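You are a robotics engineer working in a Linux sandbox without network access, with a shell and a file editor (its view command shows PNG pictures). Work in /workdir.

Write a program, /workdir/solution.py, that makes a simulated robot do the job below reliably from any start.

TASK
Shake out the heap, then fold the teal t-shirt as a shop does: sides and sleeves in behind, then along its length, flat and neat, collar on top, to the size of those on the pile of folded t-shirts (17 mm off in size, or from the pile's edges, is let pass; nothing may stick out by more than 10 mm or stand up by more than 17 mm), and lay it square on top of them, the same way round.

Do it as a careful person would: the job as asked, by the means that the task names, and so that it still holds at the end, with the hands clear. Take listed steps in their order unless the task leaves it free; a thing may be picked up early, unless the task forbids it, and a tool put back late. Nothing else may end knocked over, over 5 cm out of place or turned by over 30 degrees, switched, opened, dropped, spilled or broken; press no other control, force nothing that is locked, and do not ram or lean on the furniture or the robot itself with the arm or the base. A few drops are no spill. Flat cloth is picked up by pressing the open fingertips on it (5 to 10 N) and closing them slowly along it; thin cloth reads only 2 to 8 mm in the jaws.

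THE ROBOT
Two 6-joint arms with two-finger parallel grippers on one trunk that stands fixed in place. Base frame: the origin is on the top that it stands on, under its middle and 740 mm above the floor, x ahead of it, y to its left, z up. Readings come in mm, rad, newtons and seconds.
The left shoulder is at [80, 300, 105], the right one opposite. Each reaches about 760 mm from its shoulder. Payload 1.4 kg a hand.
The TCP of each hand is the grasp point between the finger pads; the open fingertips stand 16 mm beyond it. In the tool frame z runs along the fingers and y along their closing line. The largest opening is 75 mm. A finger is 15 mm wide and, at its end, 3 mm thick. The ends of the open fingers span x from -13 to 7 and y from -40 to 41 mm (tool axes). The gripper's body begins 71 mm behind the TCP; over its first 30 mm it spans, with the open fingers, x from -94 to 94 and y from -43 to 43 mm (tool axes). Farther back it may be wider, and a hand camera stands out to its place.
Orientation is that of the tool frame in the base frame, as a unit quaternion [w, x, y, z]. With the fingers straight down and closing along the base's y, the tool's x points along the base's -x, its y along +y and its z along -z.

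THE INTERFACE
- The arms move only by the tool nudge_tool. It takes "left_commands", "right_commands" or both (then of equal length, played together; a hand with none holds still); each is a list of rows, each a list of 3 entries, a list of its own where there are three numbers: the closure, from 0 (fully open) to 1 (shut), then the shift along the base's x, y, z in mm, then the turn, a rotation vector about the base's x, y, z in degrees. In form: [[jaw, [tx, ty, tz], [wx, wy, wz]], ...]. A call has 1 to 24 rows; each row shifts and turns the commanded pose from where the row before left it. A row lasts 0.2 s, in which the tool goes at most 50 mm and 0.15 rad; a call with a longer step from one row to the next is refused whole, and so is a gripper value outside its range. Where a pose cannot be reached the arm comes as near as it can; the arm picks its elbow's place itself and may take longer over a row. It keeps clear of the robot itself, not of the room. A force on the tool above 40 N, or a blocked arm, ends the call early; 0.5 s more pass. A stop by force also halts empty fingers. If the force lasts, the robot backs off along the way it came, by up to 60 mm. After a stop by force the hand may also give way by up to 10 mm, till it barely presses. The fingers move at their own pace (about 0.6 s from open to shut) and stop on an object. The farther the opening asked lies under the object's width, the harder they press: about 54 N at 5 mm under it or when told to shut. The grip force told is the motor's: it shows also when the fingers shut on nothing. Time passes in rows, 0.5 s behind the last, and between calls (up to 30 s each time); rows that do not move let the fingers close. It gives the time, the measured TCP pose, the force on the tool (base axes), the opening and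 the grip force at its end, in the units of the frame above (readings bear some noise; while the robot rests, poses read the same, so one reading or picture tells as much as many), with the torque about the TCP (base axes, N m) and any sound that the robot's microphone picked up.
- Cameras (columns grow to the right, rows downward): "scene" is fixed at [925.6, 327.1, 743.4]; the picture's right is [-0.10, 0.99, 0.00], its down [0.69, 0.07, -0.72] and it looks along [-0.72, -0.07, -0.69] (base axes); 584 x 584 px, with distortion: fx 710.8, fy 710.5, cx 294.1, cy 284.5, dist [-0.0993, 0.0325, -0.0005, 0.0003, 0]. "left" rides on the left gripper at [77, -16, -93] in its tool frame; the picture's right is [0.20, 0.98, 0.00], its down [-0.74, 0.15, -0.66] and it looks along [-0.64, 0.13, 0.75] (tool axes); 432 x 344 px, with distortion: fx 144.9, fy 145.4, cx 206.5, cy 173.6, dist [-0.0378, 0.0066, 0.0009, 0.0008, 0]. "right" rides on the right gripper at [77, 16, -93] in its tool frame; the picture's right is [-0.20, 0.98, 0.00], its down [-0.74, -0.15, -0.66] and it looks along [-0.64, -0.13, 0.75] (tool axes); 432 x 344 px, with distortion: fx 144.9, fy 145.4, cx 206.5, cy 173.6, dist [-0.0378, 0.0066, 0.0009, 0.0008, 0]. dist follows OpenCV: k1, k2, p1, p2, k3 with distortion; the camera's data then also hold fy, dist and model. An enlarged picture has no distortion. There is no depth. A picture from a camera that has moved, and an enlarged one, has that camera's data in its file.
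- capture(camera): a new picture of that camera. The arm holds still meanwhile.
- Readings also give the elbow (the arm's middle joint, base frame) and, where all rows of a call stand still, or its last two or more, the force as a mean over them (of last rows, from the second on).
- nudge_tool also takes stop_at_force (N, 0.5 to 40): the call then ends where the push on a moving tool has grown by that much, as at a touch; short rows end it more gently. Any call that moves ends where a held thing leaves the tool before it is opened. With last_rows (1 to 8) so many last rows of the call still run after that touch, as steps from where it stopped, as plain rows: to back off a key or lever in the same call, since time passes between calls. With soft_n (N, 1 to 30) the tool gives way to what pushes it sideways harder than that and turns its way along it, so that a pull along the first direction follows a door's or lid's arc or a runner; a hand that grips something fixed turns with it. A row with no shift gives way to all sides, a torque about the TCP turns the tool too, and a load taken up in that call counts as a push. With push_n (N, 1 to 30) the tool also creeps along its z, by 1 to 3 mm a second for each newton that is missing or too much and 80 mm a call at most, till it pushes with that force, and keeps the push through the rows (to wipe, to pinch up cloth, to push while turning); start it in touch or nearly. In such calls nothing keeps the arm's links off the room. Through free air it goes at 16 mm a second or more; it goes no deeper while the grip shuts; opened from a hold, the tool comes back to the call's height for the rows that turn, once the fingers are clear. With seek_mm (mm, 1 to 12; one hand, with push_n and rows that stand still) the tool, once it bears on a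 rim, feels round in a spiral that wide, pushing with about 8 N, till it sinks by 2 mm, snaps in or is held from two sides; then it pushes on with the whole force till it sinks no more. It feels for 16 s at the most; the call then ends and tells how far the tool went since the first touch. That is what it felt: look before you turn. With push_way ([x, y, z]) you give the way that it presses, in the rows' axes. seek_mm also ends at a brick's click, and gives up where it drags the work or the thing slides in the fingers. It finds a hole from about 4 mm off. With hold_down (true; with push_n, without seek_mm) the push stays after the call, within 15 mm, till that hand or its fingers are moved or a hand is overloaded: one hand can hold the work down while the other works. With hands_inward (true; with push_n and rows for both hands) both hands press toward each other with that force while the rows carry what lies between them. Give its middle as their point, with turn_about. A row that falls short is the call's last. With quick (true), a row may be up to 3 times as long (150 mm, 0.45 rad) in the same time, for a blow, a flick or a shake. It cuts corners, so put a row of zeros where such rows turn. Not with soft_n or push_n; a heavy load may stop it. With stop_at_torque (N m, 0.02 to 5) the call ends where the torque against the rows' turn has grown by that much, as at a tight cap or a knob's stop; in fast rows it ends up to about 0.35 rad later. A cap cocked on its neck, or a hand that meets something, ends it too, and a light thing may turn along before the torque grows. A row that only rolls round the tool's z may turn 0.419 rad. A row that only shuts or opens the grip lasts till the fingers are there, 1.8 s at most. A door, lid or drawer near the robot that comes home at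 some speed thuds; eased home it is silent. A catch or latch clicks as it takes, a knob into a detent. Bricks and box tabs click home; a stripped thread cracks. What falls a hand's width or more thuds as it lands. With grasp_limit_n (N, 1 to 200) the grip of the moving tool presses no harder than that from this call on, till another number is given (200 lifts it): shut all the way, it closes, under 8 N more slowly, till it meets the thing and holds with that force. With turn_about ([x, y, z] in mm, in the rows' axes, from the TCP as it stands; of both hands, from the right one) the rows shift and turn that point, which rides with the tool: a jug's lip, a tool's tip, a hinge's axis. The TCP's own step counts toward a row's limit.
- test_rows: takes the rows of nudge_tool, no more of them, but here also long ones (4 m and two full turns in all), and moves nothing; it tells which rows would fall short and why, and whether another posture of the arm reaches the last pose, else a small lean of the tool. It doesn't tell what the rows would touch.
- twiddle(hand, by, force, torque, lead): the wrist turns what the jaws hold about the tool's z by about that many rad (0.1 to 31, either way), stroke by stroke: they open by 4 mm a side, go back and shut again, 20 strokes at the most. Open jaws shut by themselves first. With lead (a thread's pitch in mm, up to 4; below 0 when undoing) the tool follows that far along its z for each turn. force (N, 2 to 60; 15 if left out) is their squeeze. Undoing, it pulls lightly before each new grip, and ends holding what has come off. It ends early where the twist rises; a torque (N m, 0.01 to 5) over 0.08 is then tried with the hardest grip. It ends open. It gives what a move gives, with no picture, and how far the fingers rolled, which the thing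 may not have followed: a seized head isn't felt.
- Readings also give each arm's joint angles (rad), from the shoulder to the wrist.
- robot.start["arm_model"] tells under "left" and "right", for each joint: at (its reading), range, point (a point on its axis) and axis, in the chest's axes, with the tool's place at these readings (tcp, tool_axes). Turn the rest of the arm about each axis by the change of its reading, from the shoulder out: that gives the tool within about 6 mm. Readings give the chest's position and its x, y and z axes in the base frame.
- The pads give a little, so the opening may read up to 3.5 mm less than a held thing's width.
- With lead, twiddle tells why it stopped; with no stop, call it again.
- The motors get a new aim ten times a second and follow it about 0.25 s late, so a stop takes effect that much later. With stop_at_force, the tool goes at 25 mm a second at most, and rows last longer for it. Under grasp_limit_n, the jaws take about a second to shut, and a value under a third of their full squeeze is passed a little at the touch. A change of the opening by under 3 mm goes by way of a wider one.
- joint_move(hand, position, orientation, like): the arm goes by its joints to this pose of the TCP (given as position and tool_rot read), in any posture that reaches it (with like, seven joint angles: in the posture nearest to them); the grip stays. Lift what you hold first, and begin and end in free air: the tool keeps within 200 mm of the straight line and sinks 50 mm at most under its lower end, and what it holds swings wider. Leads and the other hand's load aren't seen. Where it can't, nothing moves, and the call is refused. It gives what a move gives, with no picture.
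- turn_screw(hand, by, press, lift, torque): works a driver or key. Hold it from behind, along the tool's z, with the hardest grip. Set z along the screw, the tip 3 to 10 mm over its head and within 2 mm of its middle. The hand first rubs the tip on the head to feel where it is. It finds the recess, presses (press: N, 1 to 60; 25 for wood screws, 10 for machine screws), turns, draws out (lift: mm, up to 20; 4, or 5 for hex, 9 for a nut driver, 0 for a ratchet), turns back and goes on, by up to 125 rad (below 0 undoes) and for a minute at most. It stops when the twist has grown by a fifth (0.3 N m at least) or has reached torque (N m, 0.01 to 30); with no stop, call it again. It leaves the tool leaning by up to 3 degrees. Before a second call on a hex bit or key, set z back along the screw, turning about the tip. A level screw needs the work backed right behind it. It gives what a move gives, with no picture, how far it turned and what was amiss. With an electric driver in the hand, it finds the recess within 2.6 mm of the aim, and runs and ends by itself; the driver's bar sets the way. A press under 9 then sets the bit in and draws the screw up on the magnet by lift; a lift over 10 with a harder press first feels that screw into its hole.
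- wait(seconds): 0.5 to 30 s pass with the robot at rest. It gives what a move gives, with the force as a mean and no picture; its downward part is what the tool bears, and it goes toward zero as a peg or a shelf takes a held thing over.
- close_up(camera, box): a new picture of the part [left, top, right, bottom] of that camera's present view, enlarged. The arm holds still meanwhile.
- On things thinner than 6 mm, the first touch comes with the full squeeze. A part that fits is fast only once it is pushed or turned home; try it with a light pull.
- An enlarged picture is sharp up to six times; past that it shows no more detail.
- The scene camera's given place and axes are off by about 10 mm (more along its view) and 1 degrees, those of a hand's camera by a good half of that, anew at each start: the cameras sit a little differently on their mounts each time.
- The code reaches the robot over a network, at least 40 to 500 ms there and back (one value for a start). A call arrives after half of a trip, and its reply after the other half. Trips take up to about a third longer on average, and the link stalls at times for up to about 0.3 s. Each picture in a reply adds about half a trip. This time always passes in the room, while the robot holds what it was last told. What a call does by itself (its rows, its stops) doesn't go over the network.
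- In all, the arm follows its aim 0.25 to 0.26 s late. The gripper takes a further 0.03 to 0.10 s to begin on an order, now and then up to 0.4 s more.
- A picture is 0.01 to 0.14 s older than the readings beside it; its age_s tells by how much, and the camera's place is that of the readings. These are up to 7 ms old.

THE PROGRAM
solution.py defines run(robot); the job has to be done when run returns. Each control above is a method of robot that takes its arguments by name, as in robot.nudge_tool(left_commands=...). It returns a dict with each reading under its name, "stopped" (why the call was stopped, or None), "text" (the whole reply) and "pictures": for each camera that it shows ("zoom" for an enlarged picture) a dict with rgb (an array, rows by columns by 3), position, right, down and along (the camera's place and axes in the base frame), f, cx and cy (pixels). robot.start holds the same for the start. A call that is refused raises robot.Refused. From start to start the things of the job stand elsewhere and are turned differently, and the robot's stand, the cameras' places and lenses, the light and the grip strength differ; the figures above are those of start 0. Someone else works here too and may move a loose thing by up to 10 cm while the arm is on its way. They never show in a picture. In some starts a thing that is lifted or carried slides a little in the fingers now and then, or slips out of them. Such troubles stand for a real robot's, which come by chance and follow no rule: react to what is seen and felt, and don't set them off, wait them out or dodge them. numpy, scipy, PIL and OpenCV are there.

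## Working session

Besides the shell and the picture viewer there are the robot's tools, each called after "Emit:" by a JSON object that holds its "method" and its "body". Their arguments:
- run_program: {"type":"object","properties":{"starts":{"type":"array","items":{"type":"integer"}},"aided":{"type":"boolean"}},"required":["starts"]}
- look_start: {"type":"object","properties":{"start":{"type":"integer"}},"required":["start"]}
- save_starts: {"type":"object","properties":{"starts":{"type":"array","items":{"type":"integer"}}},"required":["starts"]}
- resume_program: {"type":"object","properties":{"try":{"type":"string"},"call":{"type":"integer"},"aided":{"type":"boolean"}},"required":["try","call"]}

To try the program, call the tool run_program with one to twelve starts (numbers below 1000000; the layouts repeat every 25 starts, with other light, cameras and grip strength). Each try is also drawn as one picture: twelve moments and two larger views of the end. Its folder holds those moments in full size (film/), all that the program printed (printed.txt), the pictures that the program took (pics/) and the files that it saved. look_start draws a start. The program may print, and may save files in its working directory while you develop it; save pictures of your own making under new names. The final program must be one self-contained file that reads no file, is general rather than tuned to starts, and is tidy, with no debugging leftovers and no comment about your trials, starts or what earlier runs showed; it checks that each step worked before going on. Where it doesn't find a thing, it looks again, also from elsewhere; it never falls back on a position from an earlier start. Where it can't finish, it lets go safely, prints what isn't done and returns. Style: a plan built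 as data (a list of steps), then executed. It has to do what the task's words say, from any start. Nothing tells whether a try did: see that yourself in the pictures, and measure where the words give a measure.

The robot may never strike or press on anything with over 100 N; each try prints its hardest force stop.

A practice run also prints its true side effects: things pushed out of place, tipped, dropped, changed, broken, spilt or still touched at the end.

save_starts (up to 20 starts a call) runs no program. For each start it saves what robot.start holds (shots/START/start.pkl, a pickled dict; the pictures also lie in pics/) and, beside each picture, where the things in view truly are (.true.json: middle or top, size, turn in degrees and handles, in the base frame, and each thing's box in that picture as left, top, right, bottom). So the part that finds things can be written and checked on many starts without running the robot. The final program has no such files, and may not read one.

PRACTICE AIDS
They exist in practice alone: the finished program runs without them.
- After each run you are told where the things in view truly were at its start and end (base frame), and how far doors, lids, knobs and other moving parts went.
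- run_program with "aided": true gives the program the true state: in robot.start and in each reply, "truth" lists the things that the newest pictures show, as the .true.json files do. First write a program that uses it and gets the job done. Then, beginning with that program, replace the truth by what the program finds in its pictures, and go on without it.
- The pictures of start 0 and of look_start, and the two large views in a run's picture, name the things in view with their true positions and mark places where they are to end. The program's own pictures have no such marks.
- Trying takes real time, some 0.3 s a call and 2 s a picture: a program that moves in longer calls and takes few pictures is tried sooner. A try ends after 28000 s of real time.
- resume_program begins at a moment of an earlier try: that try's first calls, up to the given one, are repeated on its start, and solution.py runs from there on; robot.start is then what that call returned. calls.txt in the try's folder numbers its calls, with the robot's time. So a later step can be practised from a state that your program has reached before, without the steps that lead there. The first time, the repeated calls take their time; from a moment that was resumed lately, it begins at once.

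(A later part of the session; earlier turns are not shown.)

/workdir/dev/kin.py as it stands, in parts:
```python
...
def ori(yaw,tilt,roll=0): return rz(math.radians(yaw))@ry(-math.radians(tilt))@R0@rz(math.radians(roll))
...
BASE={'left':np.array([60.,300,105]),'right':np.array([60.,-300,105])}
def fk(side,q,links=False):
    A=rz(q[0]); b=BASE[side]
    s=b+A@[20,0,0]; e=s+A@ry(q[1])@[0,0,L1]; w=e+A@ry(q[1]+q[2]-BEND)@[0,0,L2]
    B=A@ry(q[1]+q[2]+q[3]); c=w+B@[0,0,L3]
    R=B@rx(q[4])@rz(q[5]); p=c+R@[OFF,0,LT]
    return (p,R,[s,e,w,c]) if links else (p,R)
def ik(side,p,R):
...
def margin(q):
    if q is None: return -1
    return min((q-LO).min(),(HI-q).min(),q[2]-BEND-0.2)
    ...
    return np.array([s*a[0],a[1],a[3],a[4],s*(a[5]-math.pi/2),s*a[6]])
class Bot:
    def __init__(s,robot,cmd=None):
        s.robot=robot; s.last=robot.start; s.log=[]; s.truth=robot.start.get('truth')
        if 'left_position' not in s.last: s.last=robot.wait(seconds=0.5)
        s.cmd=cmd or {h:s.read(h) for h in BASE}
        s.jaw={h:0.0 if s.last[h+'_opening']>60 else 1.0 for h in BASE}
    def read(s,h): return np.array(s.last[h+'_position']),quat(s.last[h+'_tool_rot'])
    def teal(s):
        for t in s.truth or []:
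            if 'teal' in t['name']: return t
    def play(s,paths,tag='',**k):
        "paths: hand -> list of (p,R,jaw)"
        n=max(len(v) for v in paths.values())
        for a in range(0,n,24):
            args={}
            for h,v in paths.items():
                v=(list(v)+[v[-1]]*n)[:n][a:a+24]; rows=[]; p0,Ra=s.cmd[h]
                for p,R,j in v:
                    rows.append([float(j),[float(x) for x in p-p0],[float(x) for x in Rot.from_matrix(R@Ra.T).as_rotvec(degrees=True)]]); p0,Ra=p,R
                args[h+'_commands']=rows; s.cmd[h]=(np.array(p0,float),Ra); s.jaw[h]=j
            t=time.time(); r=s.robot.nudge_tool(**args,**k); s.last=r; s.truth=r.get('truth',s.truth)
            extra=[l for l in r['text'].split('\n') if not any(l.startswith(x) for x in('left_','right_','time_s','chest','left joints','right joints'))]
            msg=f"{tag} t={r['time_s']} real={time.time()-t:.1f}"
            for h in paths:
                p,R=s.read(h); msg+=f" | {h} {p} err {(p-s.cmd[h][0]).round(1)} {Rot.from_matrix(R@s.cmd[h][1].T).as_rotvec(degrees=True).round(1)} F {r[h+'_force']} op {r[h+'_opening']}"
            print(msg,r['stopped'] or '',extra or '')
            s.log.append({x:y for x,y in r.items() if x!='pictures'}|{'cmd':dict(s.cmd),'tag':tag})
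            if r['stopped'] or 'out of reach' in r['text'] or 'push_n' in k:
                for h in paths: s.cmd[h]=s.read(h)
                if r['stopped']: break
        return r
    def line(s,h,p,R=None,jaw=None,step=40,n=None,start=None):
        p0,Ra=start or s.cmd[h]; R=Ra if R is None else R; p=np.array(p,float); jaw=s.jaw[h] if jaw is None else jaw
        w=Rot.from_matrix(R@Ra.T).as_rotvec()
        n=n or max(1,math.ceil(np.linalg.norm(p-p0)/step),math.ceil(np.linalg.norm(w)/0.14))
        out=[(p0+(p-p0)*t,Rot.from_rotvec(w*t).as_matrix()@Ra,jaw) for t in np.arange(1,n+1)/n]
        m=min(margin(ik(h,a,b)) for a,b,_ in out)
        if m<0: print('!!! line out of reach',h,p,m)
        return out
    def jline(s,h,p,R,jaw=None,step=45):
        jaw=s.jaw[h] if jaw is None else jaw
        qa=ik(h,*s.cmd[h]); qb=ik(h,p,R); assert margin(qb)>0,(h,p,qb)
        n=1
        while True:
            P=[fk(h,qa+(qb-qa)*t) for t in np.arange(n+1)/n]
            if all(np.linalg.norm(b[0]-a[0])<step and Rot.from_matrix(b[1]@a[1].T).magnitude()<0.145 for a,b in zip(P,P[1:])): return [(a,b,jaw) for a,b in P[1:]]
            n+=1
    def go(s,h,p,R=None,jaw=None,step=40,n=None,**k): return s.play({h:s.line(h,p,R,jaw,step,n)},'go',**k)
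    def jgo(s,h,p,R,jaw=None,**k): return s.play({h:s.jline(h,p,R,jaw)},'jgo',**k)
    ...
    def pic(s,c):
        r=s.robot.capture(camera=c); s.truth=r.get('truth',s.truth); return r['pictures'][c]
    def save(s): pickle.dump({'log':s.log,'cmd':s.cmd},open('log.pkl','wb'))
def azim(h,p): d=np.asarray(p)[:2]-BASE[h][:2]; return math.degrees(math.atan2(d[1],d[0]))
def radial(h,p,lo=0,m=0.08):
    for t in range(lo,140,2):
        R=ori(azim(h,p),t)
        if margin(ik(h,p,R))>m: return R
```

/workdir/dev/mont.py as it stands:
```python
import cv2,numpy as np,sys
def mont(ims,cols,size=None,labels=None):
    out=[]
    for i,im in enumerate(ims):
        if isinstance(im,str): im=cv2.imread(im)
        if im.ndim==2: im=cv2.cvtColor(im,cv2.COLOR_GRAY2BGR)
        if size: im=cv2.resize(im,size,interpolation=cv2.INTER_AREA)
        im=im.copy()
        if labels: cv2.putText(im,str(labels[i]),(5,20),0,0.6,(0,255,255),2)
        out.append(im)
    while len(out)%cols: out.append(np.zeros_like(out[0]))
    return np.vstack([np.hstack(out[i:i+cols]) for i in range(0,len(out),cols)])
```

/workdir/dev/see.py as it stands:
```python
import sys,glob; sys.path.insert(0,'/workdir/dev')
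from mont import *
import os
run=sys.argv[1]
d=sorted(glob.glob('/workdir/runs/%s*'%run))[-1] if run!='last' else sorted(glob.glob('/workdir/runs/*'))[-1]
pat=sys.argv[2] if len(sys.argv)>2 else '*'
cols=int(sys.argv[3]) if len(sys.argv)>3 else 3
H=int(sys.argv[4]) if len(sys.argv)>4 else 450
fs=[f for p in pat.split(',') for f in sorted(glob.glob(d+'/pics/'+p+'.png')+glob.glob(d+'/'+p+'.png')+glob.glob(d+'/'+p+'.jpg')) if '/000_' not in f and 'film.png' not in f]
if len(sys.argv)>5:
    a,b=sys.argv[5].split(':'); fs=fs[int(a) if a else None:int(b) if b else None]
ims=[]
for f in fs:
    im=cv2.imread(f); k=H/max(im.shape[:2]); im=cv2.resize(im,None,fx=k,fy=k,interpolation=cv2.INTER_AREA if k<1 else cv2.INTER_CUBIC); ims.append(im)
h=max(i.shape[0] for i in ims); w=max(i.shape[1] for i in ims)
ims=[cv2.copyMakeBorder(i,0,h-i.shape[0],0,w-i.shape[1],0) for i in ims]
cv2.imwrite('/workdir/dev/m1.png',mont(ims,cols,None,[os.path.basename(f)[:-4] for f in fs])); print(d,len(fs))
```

Emit:
{"method": "run_program", "body": {"starts": [8,1,12,24], "aided": true}}

```text
start 8: the program crashed; ended at 63 s after 32 calls; force stops 0; side effects: tee is still touched; picture: runs/006_start8/film.png
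truly, at the start (base frame, mm): teal t-shirt middle [490.0, 146.0, 32.0], its own corners (two of the hem, then the upper outer ends) [[430.0, 198.0, 1.0], [488.0, 154.0, 1.0], [455.0, 42.0, 1.0], [505.0, 239.0, 1.0]], the middle of its top edge [533.0, 71.0, 5.0], 20% lying open; folded orange t-shirt middle [278.0, -161.0, 31.0], turned 44.0 degrees; folded blue t-shirt middle [270.0, -155.0, 10.0], turned 42.0 degrees; lid middle [212.0, 622.0, 126.0], turned 45.0 degrees; pickle crock middle [212.0, 622.0, 61.0], turned 45.0 degrees; stone mortar middle [99.0, 523.0, 45.0], turned 45.0 degrees
truly, at the end (base frame, mm): teal t-shirt middle [410.0, 168.0, 19.0], its own corners (two of the hem, then the upper outer ends) [[321.0, 168.0, 10.0], [383.0, 181.0, 20.0], [465.0, 16.0, 20.0], [324.0, 123.0, 1.0]], the middle of its top edge [412.0, 76.0, 4.0], 29% lying open; folded orange t-shirt middle [278.0, -161.0, 31.0], turned 44.0 degrees; folded blue t-shirt middle [270.0, -155.0, 10.0], turned 42.0 degrees; lid middle [212.0, 622.0, 126.0], turned 45.0 degrees; stone mortar middle [99.0, 523.0, 45.0], turned 45.0 degrees; pickle crock middle [212.0, 622.0, 61.0], turned 45.0 degrees
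, 84.0, 316.0], [418.0, 82.0, 386.0], [425.0, -6.0, 305.0], [412.0, 149.0, 236.0]] [449.0, 65.0, 291.0] 0.12 543.0
shake t=47.8 real=26.4 | left [371.4  99.8 527.7] err [-8.6 -0.2  7.7] [-1.4 -1.5  0.1] F [-0.5, 0.3, -3.5] op 4.7  
    [[368.0, 86.0, 345.0], [409.0, 83.0, 417.0], [429.0, 4.0, 332.0], [404.0, 155.0, 265.0]] [436.0, 70.0, 321.0] 0.11 573.0
lay t=51.5 real=30.2 | left [435.  217.3  97.5] err [ 4.  -4.2  5.5] [-0.7 -1.9 -0.2] F [0.2, 0.1, -0.8] op 4.7  
    [[320.0, 167.0, 6.0], [382.0, 176.0, 20.0], [465.0, 15.0, 20.0], [322.0, 123.0, 1.0]] [411.0, 74.0, 4.0] 0.24 115.0
jgo t=56.2 real=38.5 | right [324.3 136.4  94.7] err [-2.7 -6.6  4.7] [-0.4 -0.  -0.4] F [-2.4, -1.5, -0.2] op 74.8  
go t=57.7 real=10.1 | right [328.8 145.1  44. ] err [ 1.8  2.1 22. ] [ 0.1 -0.2 -0.3] F [1.8, 3.7, 1.6] op 74.8  ['right hand out of reach, approached as far as the arm can: row 2 (row 2: the arm would meet the other arm; short by 21.0 mm and 0.0 rad)', 'the right forearm leant on something, up to 5 N']
pinch t=58.6 real=8.5 | right [329.3 146.4  43.3] err [ 0.5  1.3 -0.7] [ 0.2 -0.1 -0. ] F [2.3, 3.6, 1.3] op 74.8  ["right hand out of reach, approached as far as the arm can: row 1 (row 1: the arm would meet the robot's body; short by 0.0 mm and 0.0 rad)"]
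grip t=60.0 real=9.3 | left [436.8 223.6  93.2] err [5.8 2.1 1.2] [ 0.4 -1.8 -0.6] F [0.3, 1.7, -0.3] op 74.8  
jgo t=62.5 real=15.3 | left [286.6 367.9 370.2] err [-2.3 -2.9 -0.1] [ 0.4  0.3 -0.1] F [-1.3, -1.5, 1.7] op 74.8  
Traceback (most recent call last):
  File "solution.py", line 42, in run
    p=np.array([380,80,680.]); b.jgo('right',p,radial('right',p)); info(); b.pic('scene')
                               ~~~~~^^^^^^^^^^^^^^^^^^^^^^^^^^^^^
  File "/workdir/dev/kin.py", line 84, in jgo
    def jgo(s,h,p,R,jaw=None,**k): return s.play({h:s.jline(h,p,R,jaw)},'jgo',**k)
                                                    ~~~~~~~^^^^^^^^^^^
  File "/workdir/dev/kin.py", line 77, in jline
    qa=ik(h,*s.cmd[h]); qb=ik(h,p,R); assert margin(qb)>0,(h,p,qb)
                           ~~^^^^^^^
  File "/workdir/dev/kin.py", line 19, in ik
    c=np.asarray(p,float)-R@[OFF,0,LT]-BASE[side]
                          ~^~~~~~~~~~~
TypeError: unsupported operand type(s) for @: 'NoneType' and 'list'

start 1: the program crashed; ended at 76 s after 32 calls; force stops 0; side effects: tee is still touched; picture: runs/006_start1/film.png
truly, at the start (base frame, mm): teal t-shirt middle [472.0, 137.0, 32.0], its own corners (two of the hem, then the upper outer ends) [[531.0, 84.0, 1.0], [474.0, 129.0, 1.0], [507.0, 241.0, 1.0], [457.0, 44.0, 1.0]], the middle of its top edge [429.0, 212.0, 5.0], 21% lying open; folded orange t-shirt middle [254.0, -185.0, 31.0], turned 35.0 degrees; folded blue t-shirt middle [249.0, -176.0, 10.0], turned 33.0 degrees; lid middle [212.0, 622.0, 126.0], turned 45.0 degrees; pickle crock middle [212.0, 622.0, 61.0], turned 45.0 degrees; stone mortar middle [99.0, 523.0, 45.0], turned 45.0 degrees
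truly, at the end (base frame, mm): teal t-shirt middle [418.0, 133.0, 21.0], its own corners (two of the hem, then the upper outer ends) [[471.0, 56.0, 6.0], [431.0, 105.0, 40.0], [410.0, 121.0, 3.0], [451.0, 31.0, 13.0]], the middle of its top edge [363.0, 131.0, 1.0], 24% lying open; folded orange t-shirt middle [254.0, -185.0, 31.0], turned 35.0 degrees; folded blue t-shirt middle [249.0, -176.0, 10.0], turned 33.0 degrees; lid middle [212.0, 622.0, 126.0], turned 45.0 degrees; stone mortar middle [99.0, 523.0, 45.0], turned 45.0 degrees; pickle crock middle [212.0, 622.0, 61.0], turned 45.0 degrees
464.1 139.3  68.6] err [-7.9  2.3  8.6] [-0.1  0.6 -0.3] F [1.8, 0.3, 0.0] op 75.0  
grip t=45.9 real=51.1 | left [468.6 137.6  67.2] err [-3.4  0.6  7.2] [-0.5 -0.3 -0.3] F [-1.0, 1.2, 1.1] op 7.6  
jgo t=49.1 real=34.3 | left [381.9  98.4 505.9] err [  1.9  -1.6 -14.1] [ 1.   2.9 -0.3] F [-1.2, 0.9, 0.0] op 7.6  
    [[447.0, 11.0, 438.0], [400.0, 34.0, 455.0], [440.0, 61.0, 360.0], [424.0, 5.0, 345.0]] [389.0, 114.0, 359.0] 0.12 560.0
shake t=52.2 real=27.6 | left [382.9 101.1 530.2] err [ 2.9  1.1 10.2] [-1.2 -1.4  0.3] F [-0.3, 0.0, -3.6] op 7.6  
    [[447.0, 13.0, 465.0], [398.0, 37.0, 482.0], [441.0, 65.0, 385.0], [413.0, 12.0, 366.0]] [397.0, 119.0, 386.0] 0.11 586.0
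lay t=56.7 real=33.0 | left [421.8 203.1  23.7] err [ -9.2 -18.4  35.7] [-3.7 -0.8 -1.2] F [-2.2, -4.3, 13.5] op 7.4  
    [[466.0, 59.0, 9.0], [430.0, 109.0, 44.0], [410.0, 122.0, 4.0], [438.0, 9.0, 1.0]] [362.0, 131.0, 1.0] 0.22 70.0
jgo t=60.9 real=39.8 | right [446.8  27.2  94.3] err [ 3.8 -1.8  4.3] [ 0.8 -0.3 -0.8] F [-3.5, -1.8, -2.0] op 75.1  
go t=62.5 real=12.3 | right [435.2  20.9  23.9] err [-7.8 -8.1  1.9] [-1.3  2.2 -0.6] F [1.9, 2.0, 3.5] op 75.1  
pinch t=71.6 real=59.3 | right [441.8  32.6  24.9] err [-1.2  3.6  2.9] [2.2 0.3 0.2] F [1.2, 1.8, 7.2] op 5.4  
grip t=73.0 real=12.0 | left [427.8 226.9  23.3] err [-3.2  5.4 35.3] [-0.7 -1.4  0.1] F [-1.4, 3.1, 16.3] op 74.5  
jgo t=76.0 real=19.9 | left [292.7 371.8 369. ] err [ 3.8  1.  -1.3] [ 0.4 -1.1  0.4] F [-1.0, -1.0, -1.9] op 74.8  
Traceback (most recent call last):
  File "solution.py", line 42, in run
    p=np.array([380,80,680.]); b.jgo('right',p,radial('right',p)); info(); b.pic('scene')
                               ~~~~~^^^^^^^^^^^^^^^^^^^^^^^^^^^^^
  File "/workdir/dev/kin.py", line 84, in jgo
    def jgo(s,h,p,R,jaw=None,**k): return s.play({h:s.jline(h,p,R,jaw)},'jgo',**k)
                                                    ~~~~~~~^^^^^^^^^^^
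  File "/workdir/dev/kin.py", line 77, in jline
    qa=ik(h,*s.cmd[h]); qb=ik(h,p,R); assert margin(qb)>0,(h,p,qb)
                           ~~^^^^^^^
  File "/workdir/dev/kin.py", line 19, in ik
    c=np.asarray(p,float)-R@[OFF,0,LT]-BASE[side]
                          ~^~~~~~~~~~~
TypeError: unsupported operand type(s) for @: 'NoneType' and 'list'

start 12: the program crashed; ended at 65 s after 32 calls; force stops 0; side effects: tee is still touched; picture: runs/006_start12/film.png
truly, at the start (base frame, mm): teal t-shirt middle [490.0, 146.0, 32.0], its own corners (two of the hem, then the upper outer ends) [[430.0, 198.0, 1.0], [488.0, 154.0, 1.0], [455.0, 42.0, 1.0], [505.0, 239.0, 1.0]], the middle of its top edge [533.0, 71.0, 5.0], 20% lying open; folded orange t-shirt middle [208.0, -90.0, 31.0], turned 48.0 degrees; folded blue t-shirt middle [195.0, -86.0, 10.0], turned 46.0 degrees; lid middle [212.0, 622.0, 126.0], turned 45.0 degrees; pickle crock middle [212.0, 622.0, 61.0], turned 45.0 degrees; stone mortar middle [99.0, 523.0, 45.0], turned 45.0 degrees
truly, at the end (base frame, mm): teal t-shirt middle [412.0, 196.0, 26.0], its own corners (two of the hem, then the upper outer ends) [[314.0, 153.0, 10.0], [389.0, 218.0, 6.0], [397.0, 112.0, 10.0], [318.0, 116.0, 1.0]], the middle of its top edge [459.0, 127.0, 26.0], 22% lying open; folded orange t-shirt middle [208.0, -90.0, 31.0], turned 48.0 degrees; folded blue t-shirt middle [195.0, -86.0, 10.0], turned 46.0 degrees; clear inner cover middle [380.0, 242.0, -345.0], turned -135.0 degrees; long maroon tray middle [304.0, 318.0, -353.0], turned 45.0 degrees
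] 0.1 585.0
shake t=50.8 real=30.3 | left [382.  102.  532.4] err [ 2.   2.  12.4] [-1.2 -1.6  1. ] F [0.0, -0.2, -3.0] op 8.1  
    [[371.0, 84.0, 373.0], [420.0, 90.0, 474.0], [382.0, 21.0, 442.0], [435.0, 121.0, 283.0]] [397.0, 7.0, 481.0] 0.09 611.0
lay t=55.0 real=31.2 | left [429.1 218.   86.7] err [-1.9 -3.5  8.7] [-0.3 -0.9 -0.7] F [-0.1, 0.4, -1.0] op 8.0  
    [[311.0, 152.0, 8.0], [388.0, 220.0, 7.0], [397.0, 111.0, 10.0], [314.0, 115.0, 1.0]] [457.0, 128.0, 27.0] 0.2 117.0
jgo t=59.8 real=37.6 | right [315.5 127.2  91.9] err [-3.5 -7.8  1.9] [-0.6  1.   0. ] F [-3.0, -3.8, -2.5] op 75.1  
go t=61.5 real=10.7 | right [315.3 131.3  26.8] err [-3.7 -3.7  4.8] [-1.4  1.4  0. ] F [2.2, 3.9, 0.0] op 75.1  ['right hand out of reach, approached as far as the arm can: row 2 (row 2: the arm would meet the other arm; short by 12.0 mm and 0.0 rad)']
pinch t=62.6 real=8.6 | right [316.7 132.5  26.2] err [ 1.4  1.2 -0.6] [ 0.5 -0.4  0. ] F [2.0, 4.1, 2.3] op 75.1  ["right hand out of reach, approached as far as the arm can: row 1 (row 1: the arm would meet the robot's body; short by 0.0 mm and 0.0 rad)"]
grip t=64.0 real=10.5 | left [432.7 220.3  83.6] err [ 1.7 -1.2  5.6] [-0.1 -1.4 -1.2] F [-0.8, 0.2, 0.3] op 74.6  
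jgo t=65.0 real=5.8 | left [432.7 220.4  83.6] err [ 143.8 -150.4 -286.7] [ -1.8  53.1 -28. ] F [1.6, 0.5, -0.4] op 74.6  ['left hand out of reach, approached as far as the arm can: row 1 (row 1: the arm would meet the other arm; short by 42.0 mm and 0.122 rad)']
Traceback (most recent call last):
  File "solution.py", line 42, in run
    p=np.array([380,80,680.]); b.jgo('right',p,radial('right',p)); info(); b.pic('scene')
                               ~~~~~^^^^^^^^^^^^^^^^^^^^^^^^^^^^^
  File "/workdir/dev/kin.py", line 84, in jgo
    def jgo(s,h,p,R,jaw=None,**k): return s.play({h:s.jline(h,p,R,jaw)},'jgo',**k)
                                                    ~~~~~~~^^^^^^^^^^^
  File "/workdir/dev/kin.py", line 77, in jline
    qa=ik(h,*s.cmd[h]); qb=ik(h,p,R); assert margin(qb)>0,(h,p,qb)
                           ~~^^^^^^^
  File "/workdir/dev/kin.py", line 19, in ik
    c=np.asarray(p,float)-R@[OFF,0,LT]-BASE[side]
                          ~^~~~~~~~~~~
TypeError: unsupported operand type(s) for @: 'NoneType' and 'list'

start 24: the program ran to its end; ended at 37 s after 18 calls; force stops 0; side effects: none; picture: runs/006_start24/film.png
truly, at the start (base frame, mm): teal t-shirt middle [163.0, -131.0, 32.0], its own corners (two of the hem, then the upper outer ends) [[84.0, -135.0, 1.0], [156.0, -126.0, 1.0], [212.0, -229.0, 1.0], [108.0, -54.0, 1.0]], the middle of its top edge [247.0, -153.0, 5.0], 21% lying open; folded orange t-shirt middle [244.0, 195.0, 31.0], turned -83.0 degrees; folded blue t-shirt middle [256.0, 205.0, 10.0], turned -86.0 degrees; lid middle [690.0, -290.0, 126.0], turned -90.0 degrees; pickle crock middle [690.0, -290.0, 61.0], turned -90.0 degrees; stone mortar middle [700.0, -140.0, 45.0], turned -90.0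 degrees
truly, at the end (base frame, mm): teal t-shirt middle [163.0, -131.0, 32.0], its own corners (two of the hem, then the upper outer ends) [[84.0, -135.0, 1.0], [156.0, -126.0, 1.0], [212.0, -229.0, 1.0], [108.0, -54.0, 1.0]], the middle of its top edge [247.0, -153.0, 5.0], 21% lying open; folded orange t-shirt middle [244.0, 195.0, 31.0], turned -83.0 degrees; folded blue t-shirt middle [256.0, 205.0, 10.0], turned -86.0 degrees
wall 1797913314.7170918
jgo t=2.1 real=1.6 | right [ 290.  -346.5  373. ] err [-4.9  1.1  2.7] [ 0.3  0.1 -0.2] F [-0.7, 1.0, 2.9] op 75.2  
jgo t=6.5 real=3.6 | left [367.6 256.9 393.1] err [ 4.4  0.3 -5.8] [ 2.3 -0.1 -1.7] F [-0.7, -0.6, -0.9] op 0.0  
jgo t=8.4 real=1.3 | left [331.4 145.3 443. ] err [-2.3  0.4 -0.6] [-0.2 -0.2 -0.5] F [-1.9, 0.2, -3.2] op 0.0  
jgo t=11.2 real=2.5 | left [ 324.6 -131.2  362.2] err [-3.6  6.7 -5.8] [ 1.4  1.5 -0.3] F [-2.2, 1.1, -3.4] op 0.0  
jgo t=14.9 real=3.1 | left [369.7 256.6 404.2] err [6.5 0.  5.3] [ 0.4 -1.5  0.4] F [0.0, -0.3, 1.7] op 0.0  
jgo t=18.9 real=3.7 | left [288.4 364.3 368.6] err [-0.5 -6.5 -1.7] [-2.8  0.3  0.8] F [0.3, -0.4, 1.9] op 74.9  
jgo t=22.8 real=4.2 | right [ 304.1 -184.9  450.8] err [ 2.3 -3.6 -3.4] [-2.8 -1.7  0.7] F [-0.1, -1.2, -2.9] op 0.0  
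jgo t=28.9 real=5.8 | right [311.3 -97.8 427.7] err [-1.8 -1.4 -3. ] [ 2.1  1.7 -1.3] F [0.2, -1.9, -3.7] op 0.0  
jgo t=31.1 real=2.9 | right [299.3 -27.2 459.9] err [-1.2 -4.5 -4.5] [ 1.6  2.2 -1.2] F [-0.5, -1.8, -3.8] op 0.0  
jgo t=36.4 real=5.1 | right [ 293.1 -348.7  368.6] err [-1.8 -1.1 -1.7] [-2.   1.3  1.4] F [0.4, 0.6, 1.9] op 74.8
```

```bash
cd /workdir; grep wall runs/*/printed.txt
```

```text
runs/006_start1/printed.txt:wall 1797913314.3837826
runs/006_start12/printed.txt:wall 1797913315.4224484
runs/006_start24/printed.txt:wall 1797913314.7170918
runs/006_start8/printed.txt:wall 1797913316.1958117
```

```bash
cd /workdir; python3 dev/see.py 006_start8 '*' 4 450
```

```text
/workdir/runs/006_start8 11
```

View /workdir/dev/m1.png

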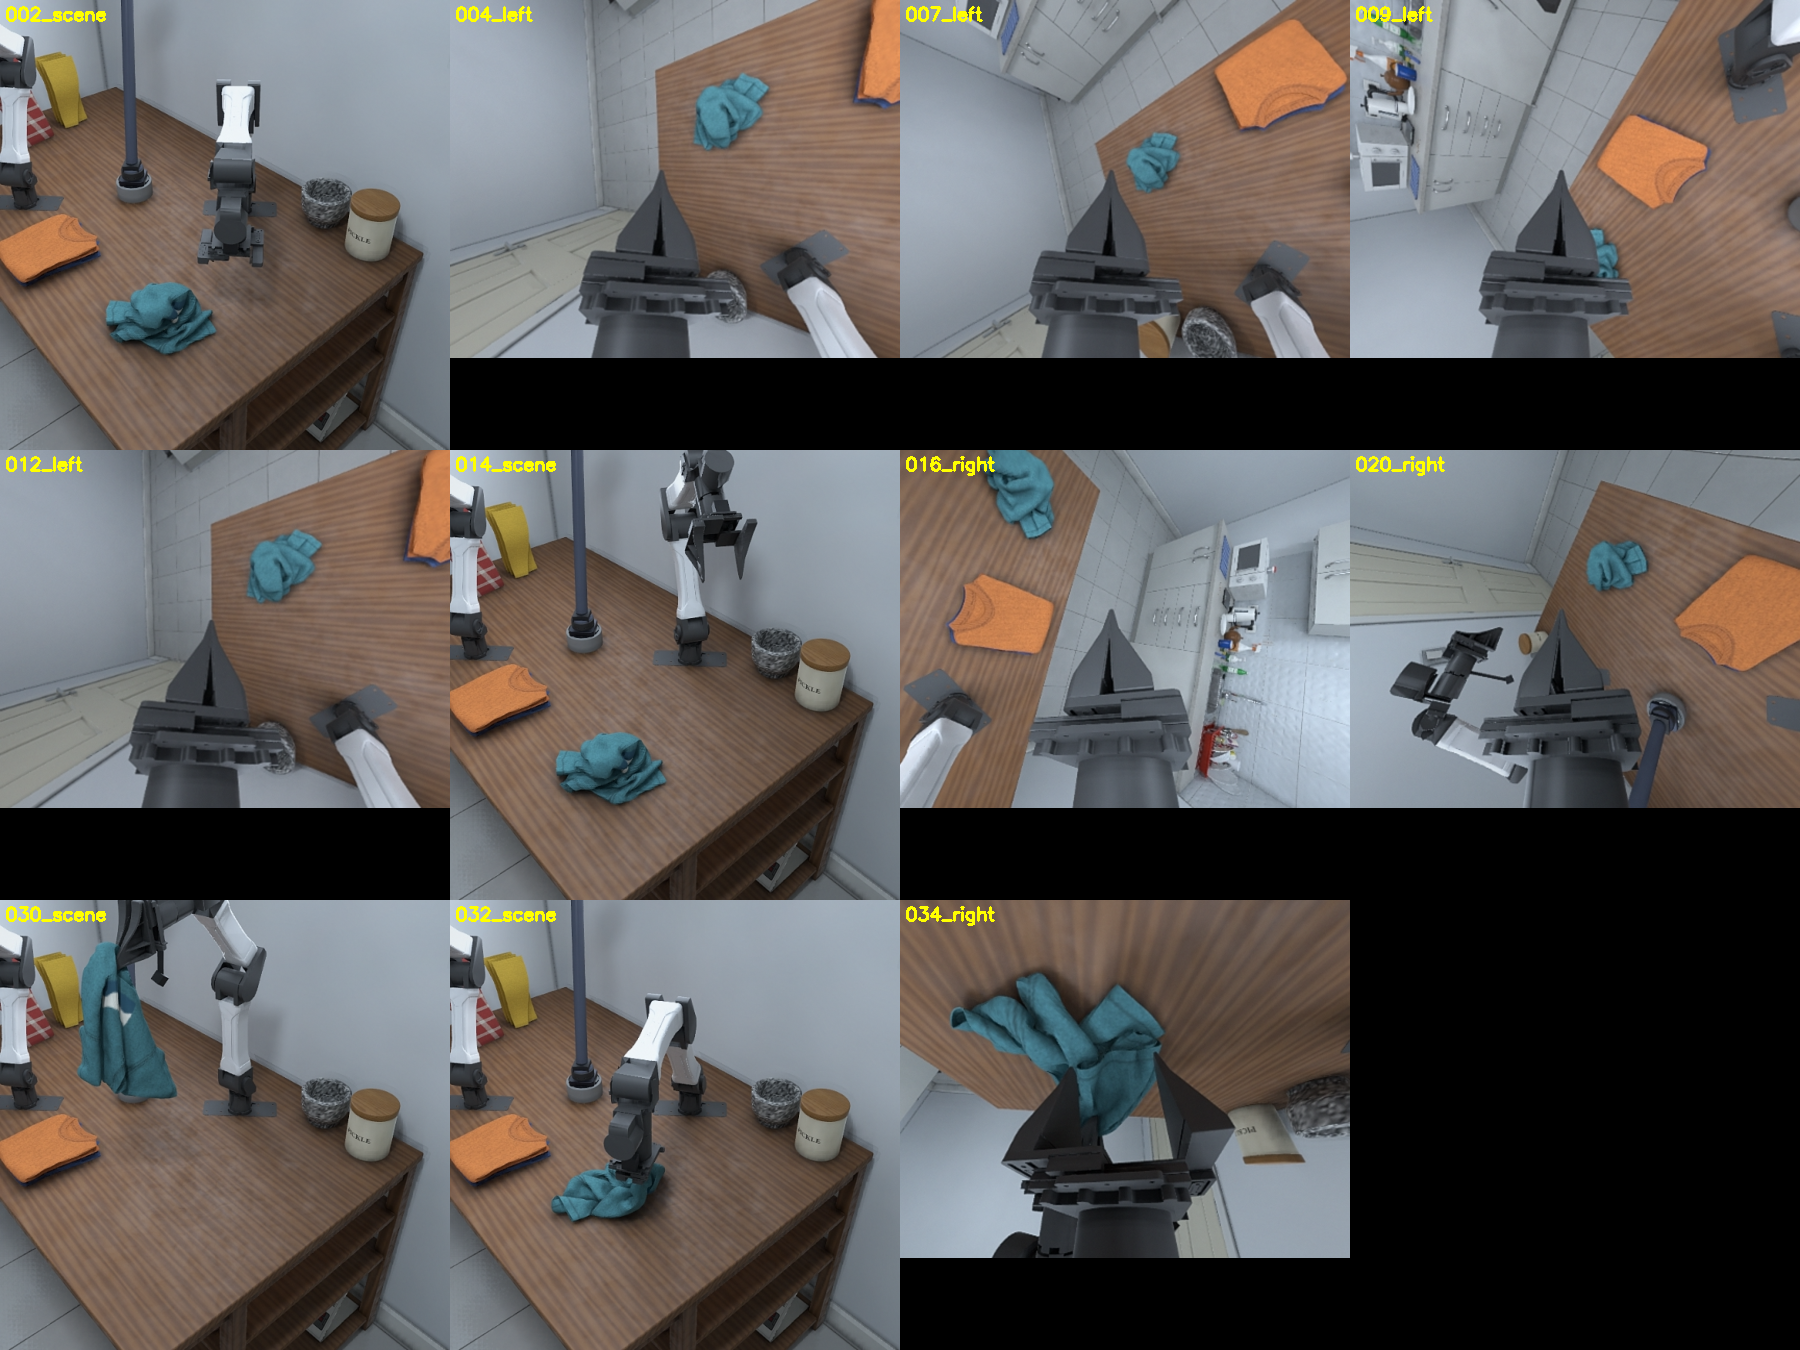

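```bash
cd /workdir; python3 - <<'E'
import re
s=open('dev/kin.py').read()
s=s.replace("            print(msg,r['stopped'] or '',extra or '')","            say(msg,r['stopped'] or '',extra or '')")
s=s.replace("class Bot:","def say(*a):\n    with open('log.txt','a') as f: print(*a,file=f)\nclass Bot:")
s=s.replace("def radial(h,p,lo=0,m=0.08):\n    for t in range(lo,140,2):\n        R=ori(azim(h,p),t)","def radial(h,p,lo=0,m=0.06,roll=0):\n    for t in range(lo,170,2):\n        R=ori(azim(h,p),t,roll)")
s+='''
SV={'left':[0.1,-0.21,1.16,1.44,0.2,-1.95],'right':[1.1,0.08,0.7,1.44,0.3,-1.95]}
PARK={'left':[0.3,-0.4,1.3,1.3,0,0],'right':[-0.2,-0.4,1.3,1.3,0,0]}
def J(b,h,q,**k): return b.jgo(h,*fk(h,np.array(q)),**k)
def info(b): t=b.teal(); say('   ',t['own_corners'],t['neck'],t['lies_open'],t['top_z'])
'''
open('dev/kin.py','w').write(s)
E
python3 -c "
import sys; sys.path.insert(0,'dev')
from kin import *
for z in (600,630,660,690):
  for roll in (0,90,110):
    p=[380,60,z]; print(z,roll,next((t for t in range(0,170,2) if margin(ik('right',p,ori(azim('right',p),t,roll)))>0.05),None))
"
cat > solution.py <<'E'
import sys,os; sys.path.insert(0,'/workdir/dev')
from kin import *
def run(robot):
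    b=Bot(robot)
    def pinch(h,q):
        p=np.array([q[0],q[1],90.]); R=radial(h,p,0); b.jgo(h,p,R,jaw=0); b.pic(h)
        b.go(h,[q[0],q[1],20],R)
        b.play({h:[(*b.cmd[h],j) for j in(0,1)]},'pinch',push_n=6,push_way=[0,0,-1])
    J(b,'right',PARK['right']); J(b,'left',SV['left'],jaw=1); b.pic('left'); J(b,'left',PARK['left'],jaw=0); info(b)
    q=np.array(b.teal()['own_corners'][2]); pinch('right',q+[-5,20,0])
    h='right'
    b.go(h,b.cmd[h][0]+[-30,0,60],radial(h,b.cmd[h][0]+[-30,0,60]))
    p=np.array([350,40,630.]); b.jgo(h,p,radial(h,p)); info(b); b.pic('scene'); b.pic('right')
    b.save()
E
```

```text
600 0 110
600 90 100
600 110 96
630 0 118
630 90 108
630 110 104
660 0 126
660 90 118
660 110 114
690 0 138
690 90 132
690 110 128
```

Emit:
{"method": "resume_program", "body": {"try": "006_start8", "call": 32, "aided": true}}

```text
start 8: the program ran to its end; ended at 90 s after 12 calls; force stops 0; side effects: tee is still touched; picture: runs/007_start8/film.png
truly, at the start (base frame, mm): teal t-shirt middle [490.0, 146.0, 32.0], its own corners (two of the hem, then the upper outer ends) [[430.0, 198.0, 1.0], [488.0, 154.0, 1.0], [455.0, 42.0, 1.0], [505.0, 239.0, 1.0]], the middle of its top edge [533.0, 71.0, 5.0], 20% lying open; folded orange t-shirt middle [278.0, -161.0, 31.0], turned 44.0 degrees; folded blue t-shirt middle [270.0, -155.0, 10.0], turned 42.0 degrees; lid middle [212.0, 622.0, 126.0], turned 45.0 degrees; pickle crock middle [212.0, 622.0, 61.0], turned 45.0 degrees; stone mortar middle [99.0, 523.0, 45.0], turned 45.0 degrees
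truly, at the end (base frame, mm): teal t-shirt middle [369.0, 72.0, 383.0], its own corners (two of the hem, then the upper outer ends) [[368.0, 153.0, 175.0], [351.0, 80.0, 325.0], [363.0, 45.0, 597.0], [331.0, 50.0, 176.0]], the middle of its top edge [426.0, 53.0, 399.0], 9% lying open; lid middle [212.0, 622.0, 126.0], turned 45.0 degrees; stone mortar middle [99.0, 523.0, 45.0], turned 45.0 degrees; pickle crock middle [212.0, 622.0, 61.0], turned 45.0 degrees
```

```bash
cd /workdir; d=$(ls -d runs/* | tail -1); cat $d/log.txt; tail -15 $d/calls.txt; python3 dev/see.py last '*' 4 450 -4:
```

```text
jgo t=67.1 real=13.2 | right [ 298.7 -347.8  377.4] err [ 3.8 -0.2  7.1] [-1.2 -1.8  1.6] F [0.6, 0.6, 2.1] op 74.9  
jgo t=70.7 real=2.9 | left [366.3 262.1 397.1] err [ 3.1  5.5 -1.8] [ 2.6 -1.  -0.5] F [-1.7, 0.2, -2.3] op 0.0  
jgo t=74.5 real=3.3 | left [292.6 369.3 367.6] err [ 3.7 -1.5 -2.7] [-3.3 -0.1  0.7] F [-0.1, 0.0, 2.6] op 74.9  
    [[320.0, 168.0, 9.0], [382.0, 181.0, 20.0], [467.0, 15.0, 20.0], [325.0, 123.0, 1.0]] [415.0, 77.0, 2.0] 0.29 59.0
jgo t=78.3 real=3.2 | right [458.4  29.4  91.7] err [-3.6 -5.6  1.7] [-0.2  0.2  0.1] F [-4.9, -2.5, -2.9] op 74.9  
go t=79.8 real=3.2 | right [455.1  31.2  26.7] err [-6.9 -3.8  6.7] [-0.7  1.5  0.5] F [3.2, 1.3, 0.9] op 74.9  
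pinch t=83.8 real=26.8 | right [463.7  38.3  23.8] err [1.7 3.3 3.8] [ 1.1 -1.   0.5] F [1.8, 2.2, 7.6] op 3.6  
go t=84.9 real=8.4 | right [443.2  46.   75.2] err [ 9.5  7.7 -8.6] [ 2.8 -2.7  0.4] F [-2.4, -2.6, -0.2] op 3.6  
jgo t=88.9 real=24.4 | right [351.7  36.5 598.9] err [  1.7  -3.5 -31.1] [-2.9  2.9 -0.4] F [-0.2, -0.8, 0.6] op 3.6  
    [[388.0, 134.0, 169.0], [348.0, 76.0, 322.0], [364.0, 46.0, 593.0], [314.0, 51.0, 176.0]] [414.0, 30.0, 394.0] 0.09 621.0
30 58.6 s nudge_tool
31 60.0 s nudge_tool
32 62.5 s nudge_tool
33 67.1 s nudge_tool
34 70.7 s nudge_tool
35 70.9 s capture
36 74.5 s nudge_tool
37 78.3 s nudge_tool
38 78.5 s capture
39 79.8 s nudge_tool
40 83.8 s nudge_tool
41 84.9 s nudge_tool
42 88.9 s nudge_tool
43 89.2 s capture
44 89.5 s capture
/workdir/runs/007_start8 4
```

View /workdir/dev/m1.png

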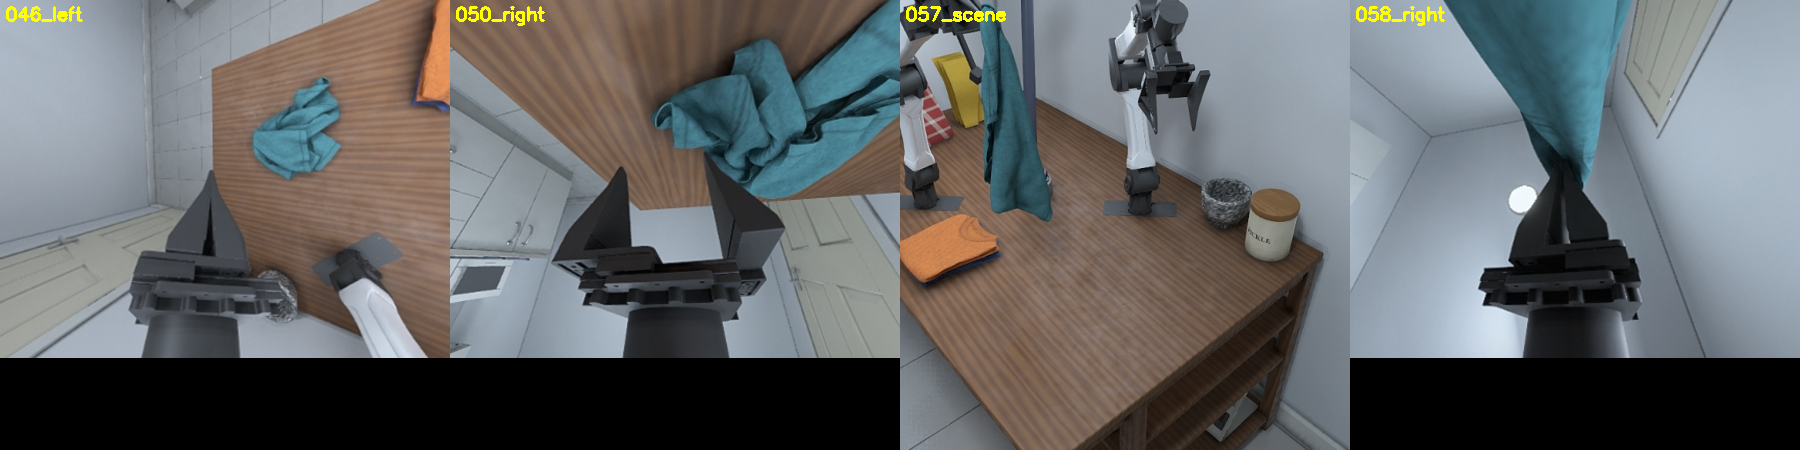

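```bash
cd /workdir; cat >> dev/kin.py <<'E'
def via(b,h,pts,step=40,jaw=None):
    out=[]; st=b.cmd[h]
    for p in pts:
        if not isinstance(p,tuple): p=(np.array(p,float),radial(h,p))
        a=b.jline(h,*p,jaw=jaw,step=step) if 0 else b.line(h,p[0],p[1],jaw,step,start=st); out+=a; st=a[-1][:2]
    return out
def track(b,h,P,jaw=None,lo=0):
    jaw=b.jaw[h] if jaw is None else jaw
    out=[]
    for p in P:
        p=np.array(p,float)
        for t in np.arange(lo,170,.5):
            R=ori(azim(h,p),t)
            if margin(ik(h,p,R))>0.07: break
        out.append((p,R,jaw))
    return out
def poly(pts,n):
    pts=np.array(pts,float); d=np.r_[0,np.cumsum(np.linalg.norm(np.diff(pts,axis=0),axis=1))]
    t=np.linspace(0,d[-1],n+1)[1:]; return np.stack([np.interp(t,d,pts[:,i]) for i in range(3)],1)
def pinch(b,h,q,R=None,jaw=0,look=True):
    p=np.array([q[0],q[1],70.]); R=radial(h,p,0) if R is None else R; b.jgo(h,p,R,jaw=jaw)
    if look: b.pic(h)
    b.go(h,[q[0],q[1],20],R)
    b.play({h:[(*b.cmd[h],j) for j in(jaw,1)]},'pinch',push_n=6,push_way=[0,0,-1])
E
cat > solution.py <<'E'
import sys,os; sys.path.insert(0,'/workdir/dev')
from kin import *
def run(robot):
    b=Bot(robot); b.jaw['right']=1
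    h='right'
    b.jgo(h,[380,230,440],radial(h,[380,230,440])); info(b)
    b.play({h:track(b,h,poly([[380,230,440],[410,60,220],[420,0,160]],14))},'lay'); info(b); b.pic('scene')
    oc=np.array(b.teal()['own_corners']); pinch(b,'left',oc[3]+[0,-15,0]); info(b)
    pl,pr=b.cmd['left'][0],b.cmd['right'][0]
    b.jgo('left',pl+[0,0,40],radial('left',pl+[0,0,40])); pl=b.cmd['left'][0]
    b.play({'left':track(b,'left',poly([pl,[380,330,400]],16)),'right':track(b,'right',poly([pr,[380,-20,400]],16))},'lift'); info(b)
    b.go('left',[380,400,400],radial('left',[380,400,400],45),step=20); info(b); b.pic('scene')
    b.jgo('left',[380,400,400],track(b,'left',[[380,400,400]])[0][1])
    b.play({'left':track(b,'left',poly([[380,400,400],[250,410,320],[520,420,40],[550,420,25]],24)),'right':track(b,'right',poly([[380,-20,400],[250,-10,320],[520,0,40],[550,0,25]],24))},'lay'); info(b); b.pic('scene')
    b.play({h:[(*b.cmd[h],0.3)] for h in BASE},'open')
    b.play({h:b.line(h,b.cmd[h][0]+[0,0,80],radial(h,b.cmd[h][0]+[0,0,80]),n=3) for h in BASE},'up')
    J(b,'right',PARK['right']); J(b,'left',SV['left'],jaw=1); b.pic('left'); b.pic('scene'); info(b)
    b.save()
E
```

```text
(no output)
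```

Emit:
{"method": "resume_program", "body": {"try": "007_start8", "call": 44, "aided": true}}

```text
start 8: the program ran to its end; ended at 132 s after 20 calls; force stops 0; side effects: none; picture: runs/008_start8/film.png
truly, at the start (base frame, mm): teal t-shirt middle [490.0, 146.0, 32.0], its own corners (two of the hem, then the upper outer ends) [[430.0, 198.0, 1.0], [488.0, 154.0, 1.0], [455.0, 42.0, 1.0], [505.0, 239.0, 1.0]], the middle of its top edge [533.0, 71.0, 5.0], 20% lying open; folded orange t-shirt middle [278.0, -161.0, 31.0], turned 44.0 degrees; folded blue t-shirt middle [270.0, -155.0, 10.0], turned 42.0 degrees; lid middle [212.0, 622.0, 126.0], turned 45.0 degrees; pickle crock middle [212.0, 622.0, 61.0], turned 45.0 degrees; stone mortar middle [99.0, 523.0, 45.0], turned 45.0 degrees
truly, at the end (base frame, mm): teal t-shirt middle [497.0, 240.0, 7.0], its own corners (two of the hem, then the upper outer ends) [[330.0, 406.0, 3.0], [331.0, 88.0, 4.0], [567.0, 2.0, 8.0], [535.0, 424.0, 1.0]], the middle of its top edge [447.0, 224.0, 9.0], 62% lying open; folded orange t-shirt middle [278.0, -161.0, 31.0], turned 44.0 degrees; folded blue t-shirt middle [270.0, -155.0, 10.0], turned 42.0 degrees
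```

```bash
cd /workdir; d=$(ls -d runs/* | tail -1); cat $d/log.txt; tail -1 $d/calls.txt; python3 dev/see.py last '*' 3 584 -6:
```

```text
jgo t=91.6 real=12.6 | right [383.7 229.1 441.4] err [ 3.7 -0.9  1.4] [ 0.8 -0.4 -0.5] F [-2.0, -2.7, -5.0] op 3.6  
    [[393.0, 323.0, 2.0], [369.0, 264.0, 153.0], [397.0, 239.0, 430.0], [332.0, 228.0, 9.0]] [440.0, 240.0, 221.0] 0.09 456.0
lay t=95.2 real=24.8 | right [418.7   6.2 176.5] err [-1.3  6.2 16.5] [ 2.5 -3.1  1.4] F [0.5, 0.3, -0.1] op 3.6  
    [[396.0, 333.0, 2.0], [376.0, 196.0, 26.0], [429.0, 7.0, 167.0], [346.0, 228.0, 1.0]] [432.0, 52.0, 2.0] 0.31 182.0
jgo t=98.2 real=17.1 | left [341.5 214.6  79.7] err [-4.5  1.6  9.7] [-0.7 -1.4 -0.5] F [-0.3, -0.5, 0.3] op 75.1  
go t=99.7 real=7.6 | left [339.  213.8  31. ] err [-7.   0.8 11. ] [-0.1 -0.6 -0.7] F [0.2, -0.1, -0.3] op 75.1  
pinch t=105.6 real=46.6 | left [345.4 210.8  20.2] err [-0.6 -2.2  0.2] [-0.5 -1.9 -0.6] F [-0.3, 0.1, 5.3] op 8.5  
    [[396.0, 333.0, 2.0], [382.0, 197.0, 20.0], [429.0, 5.0, 165.0], [336.0, 215.0, 1.0]] [429.0, 52.0, 2.0] 0.3 180.0
jgo t=107.2 real=12.7 | left [342.6 211.9  49.7] err [ -2.8   1.1 -10.5] [0.3 0.8 0.1] F [-1.6, 0.3, -0.6] op 4.9  
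lift t=111.2 real=26.8 | left [378.9 329.1 387. ] err [ -1.1  -0.9 -13. ] [0.  1.9 0.2] F [-0.7, 0.2, -1.3] op 4.9 | right [378.5 -19.8 394.1] err [-1.5  0.2 -5.9] [-0.9  0.9  0.5] F [0.9, 0.3, 0.9] op 3.6  
    [[407.0, 356.0, 137.0], [405.0, 55.0, 104.0], [390.0, -16.0, 385.0], [387.0, 330.0, 370.0]] [412.0, 172.0, 247.0] 0.2 413.0
go t=112.7 real=9.8 | left [370.6 392.6 390.9] err [-9.4 -7.4 -9.1] [-0.8  2.  -0.6] F [0.0, -2.3, 0.4] op 4.9  
    [[397.0, 381.0, 142.0], [417.0, 85.0, 129.0], [390.0, -13.0, 390.0], [378.0, 397.0, 374.0]] [393.0, 205.0, 281.0] 0.14 417.0
jgo t=114.0 real=6.7 | left [377.7 394.5 388.3] err [ -2.3  -5.5 -11.7] [-0.7  0.8 -0.6] F [-0.5, -1.6, -3.7] op 4.9  
lay t=119.6 real=37.1 | left [536.7 415.1  26.2] err [-13.3  -4.9   1.2] [-1.2  2.  -0.1] F [-5.6, -1.9, -0.1] op 4.8 | right [539.7   7.3  40.9] err [-10.3   7.3  15.9] [ 1.6 -1.2  1.2] F [-0.6, 0.8, 0.2] op 3.3  
    [[328.0, 404.0, 5.0], [326.0, 87.0, 5.0], [549.0, 8.0, 32.0], [532.0, 415.0, 4.0]] [452.0, 219.0, 16.0] 0.59 47.0
open t=122.2 real=16.9 | left [538.2 414.5  26.7] err [-11.8  -5.5   1.7] [-1.2  1.8 -0.2] F [-0.6, -0.1, -0.5] op 52.2 | right [543.3   4.7  36.8] err [-6.7  4.7 11.8] [ 1.8 -1.5  0.8] F [-2.0, -1.5, -0.9] op 51.9  
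up t=123.5 real=6.3 | left [547.7 419.1  93.3] err [ -2.3  -0.9 -11.7] [-0.5  1.6  0.1] F [3.4, 0.4, 3.6] op 52.2 | right [543.8   3.6 107.6] err [-6.2  3.6  2.6] [ 1.3 -0.9  0.8] F [3.4, 2.6, 2.0] op 51.9  
jgo t=127.5 real=3.8 | right [ 294.9 -343.7  387. ] err [ 0.   3.9 16.7] [-1.1 -3.7  1.4] F [-0.2, -0.2, 1.7] op 51.9  
jgo t=130.9 real=4.1 | left [364.8 263.6 390.6] err [ 1.6  7.  -8.3] [ 1.3 -1.4 -1.3] F [1.5, 0.7, 1.6] op 0.1  
    [[330.0, 406.0, 3.0], [331.0, 88.0, 4.0], [567.0, 2.0, 8.0], [535.0, 424.0, 1.0]] [447.0, 224.0, 9.0] 0.62 33.0
64 131.5 s capture
/workdir/runs/008_start8 6
```

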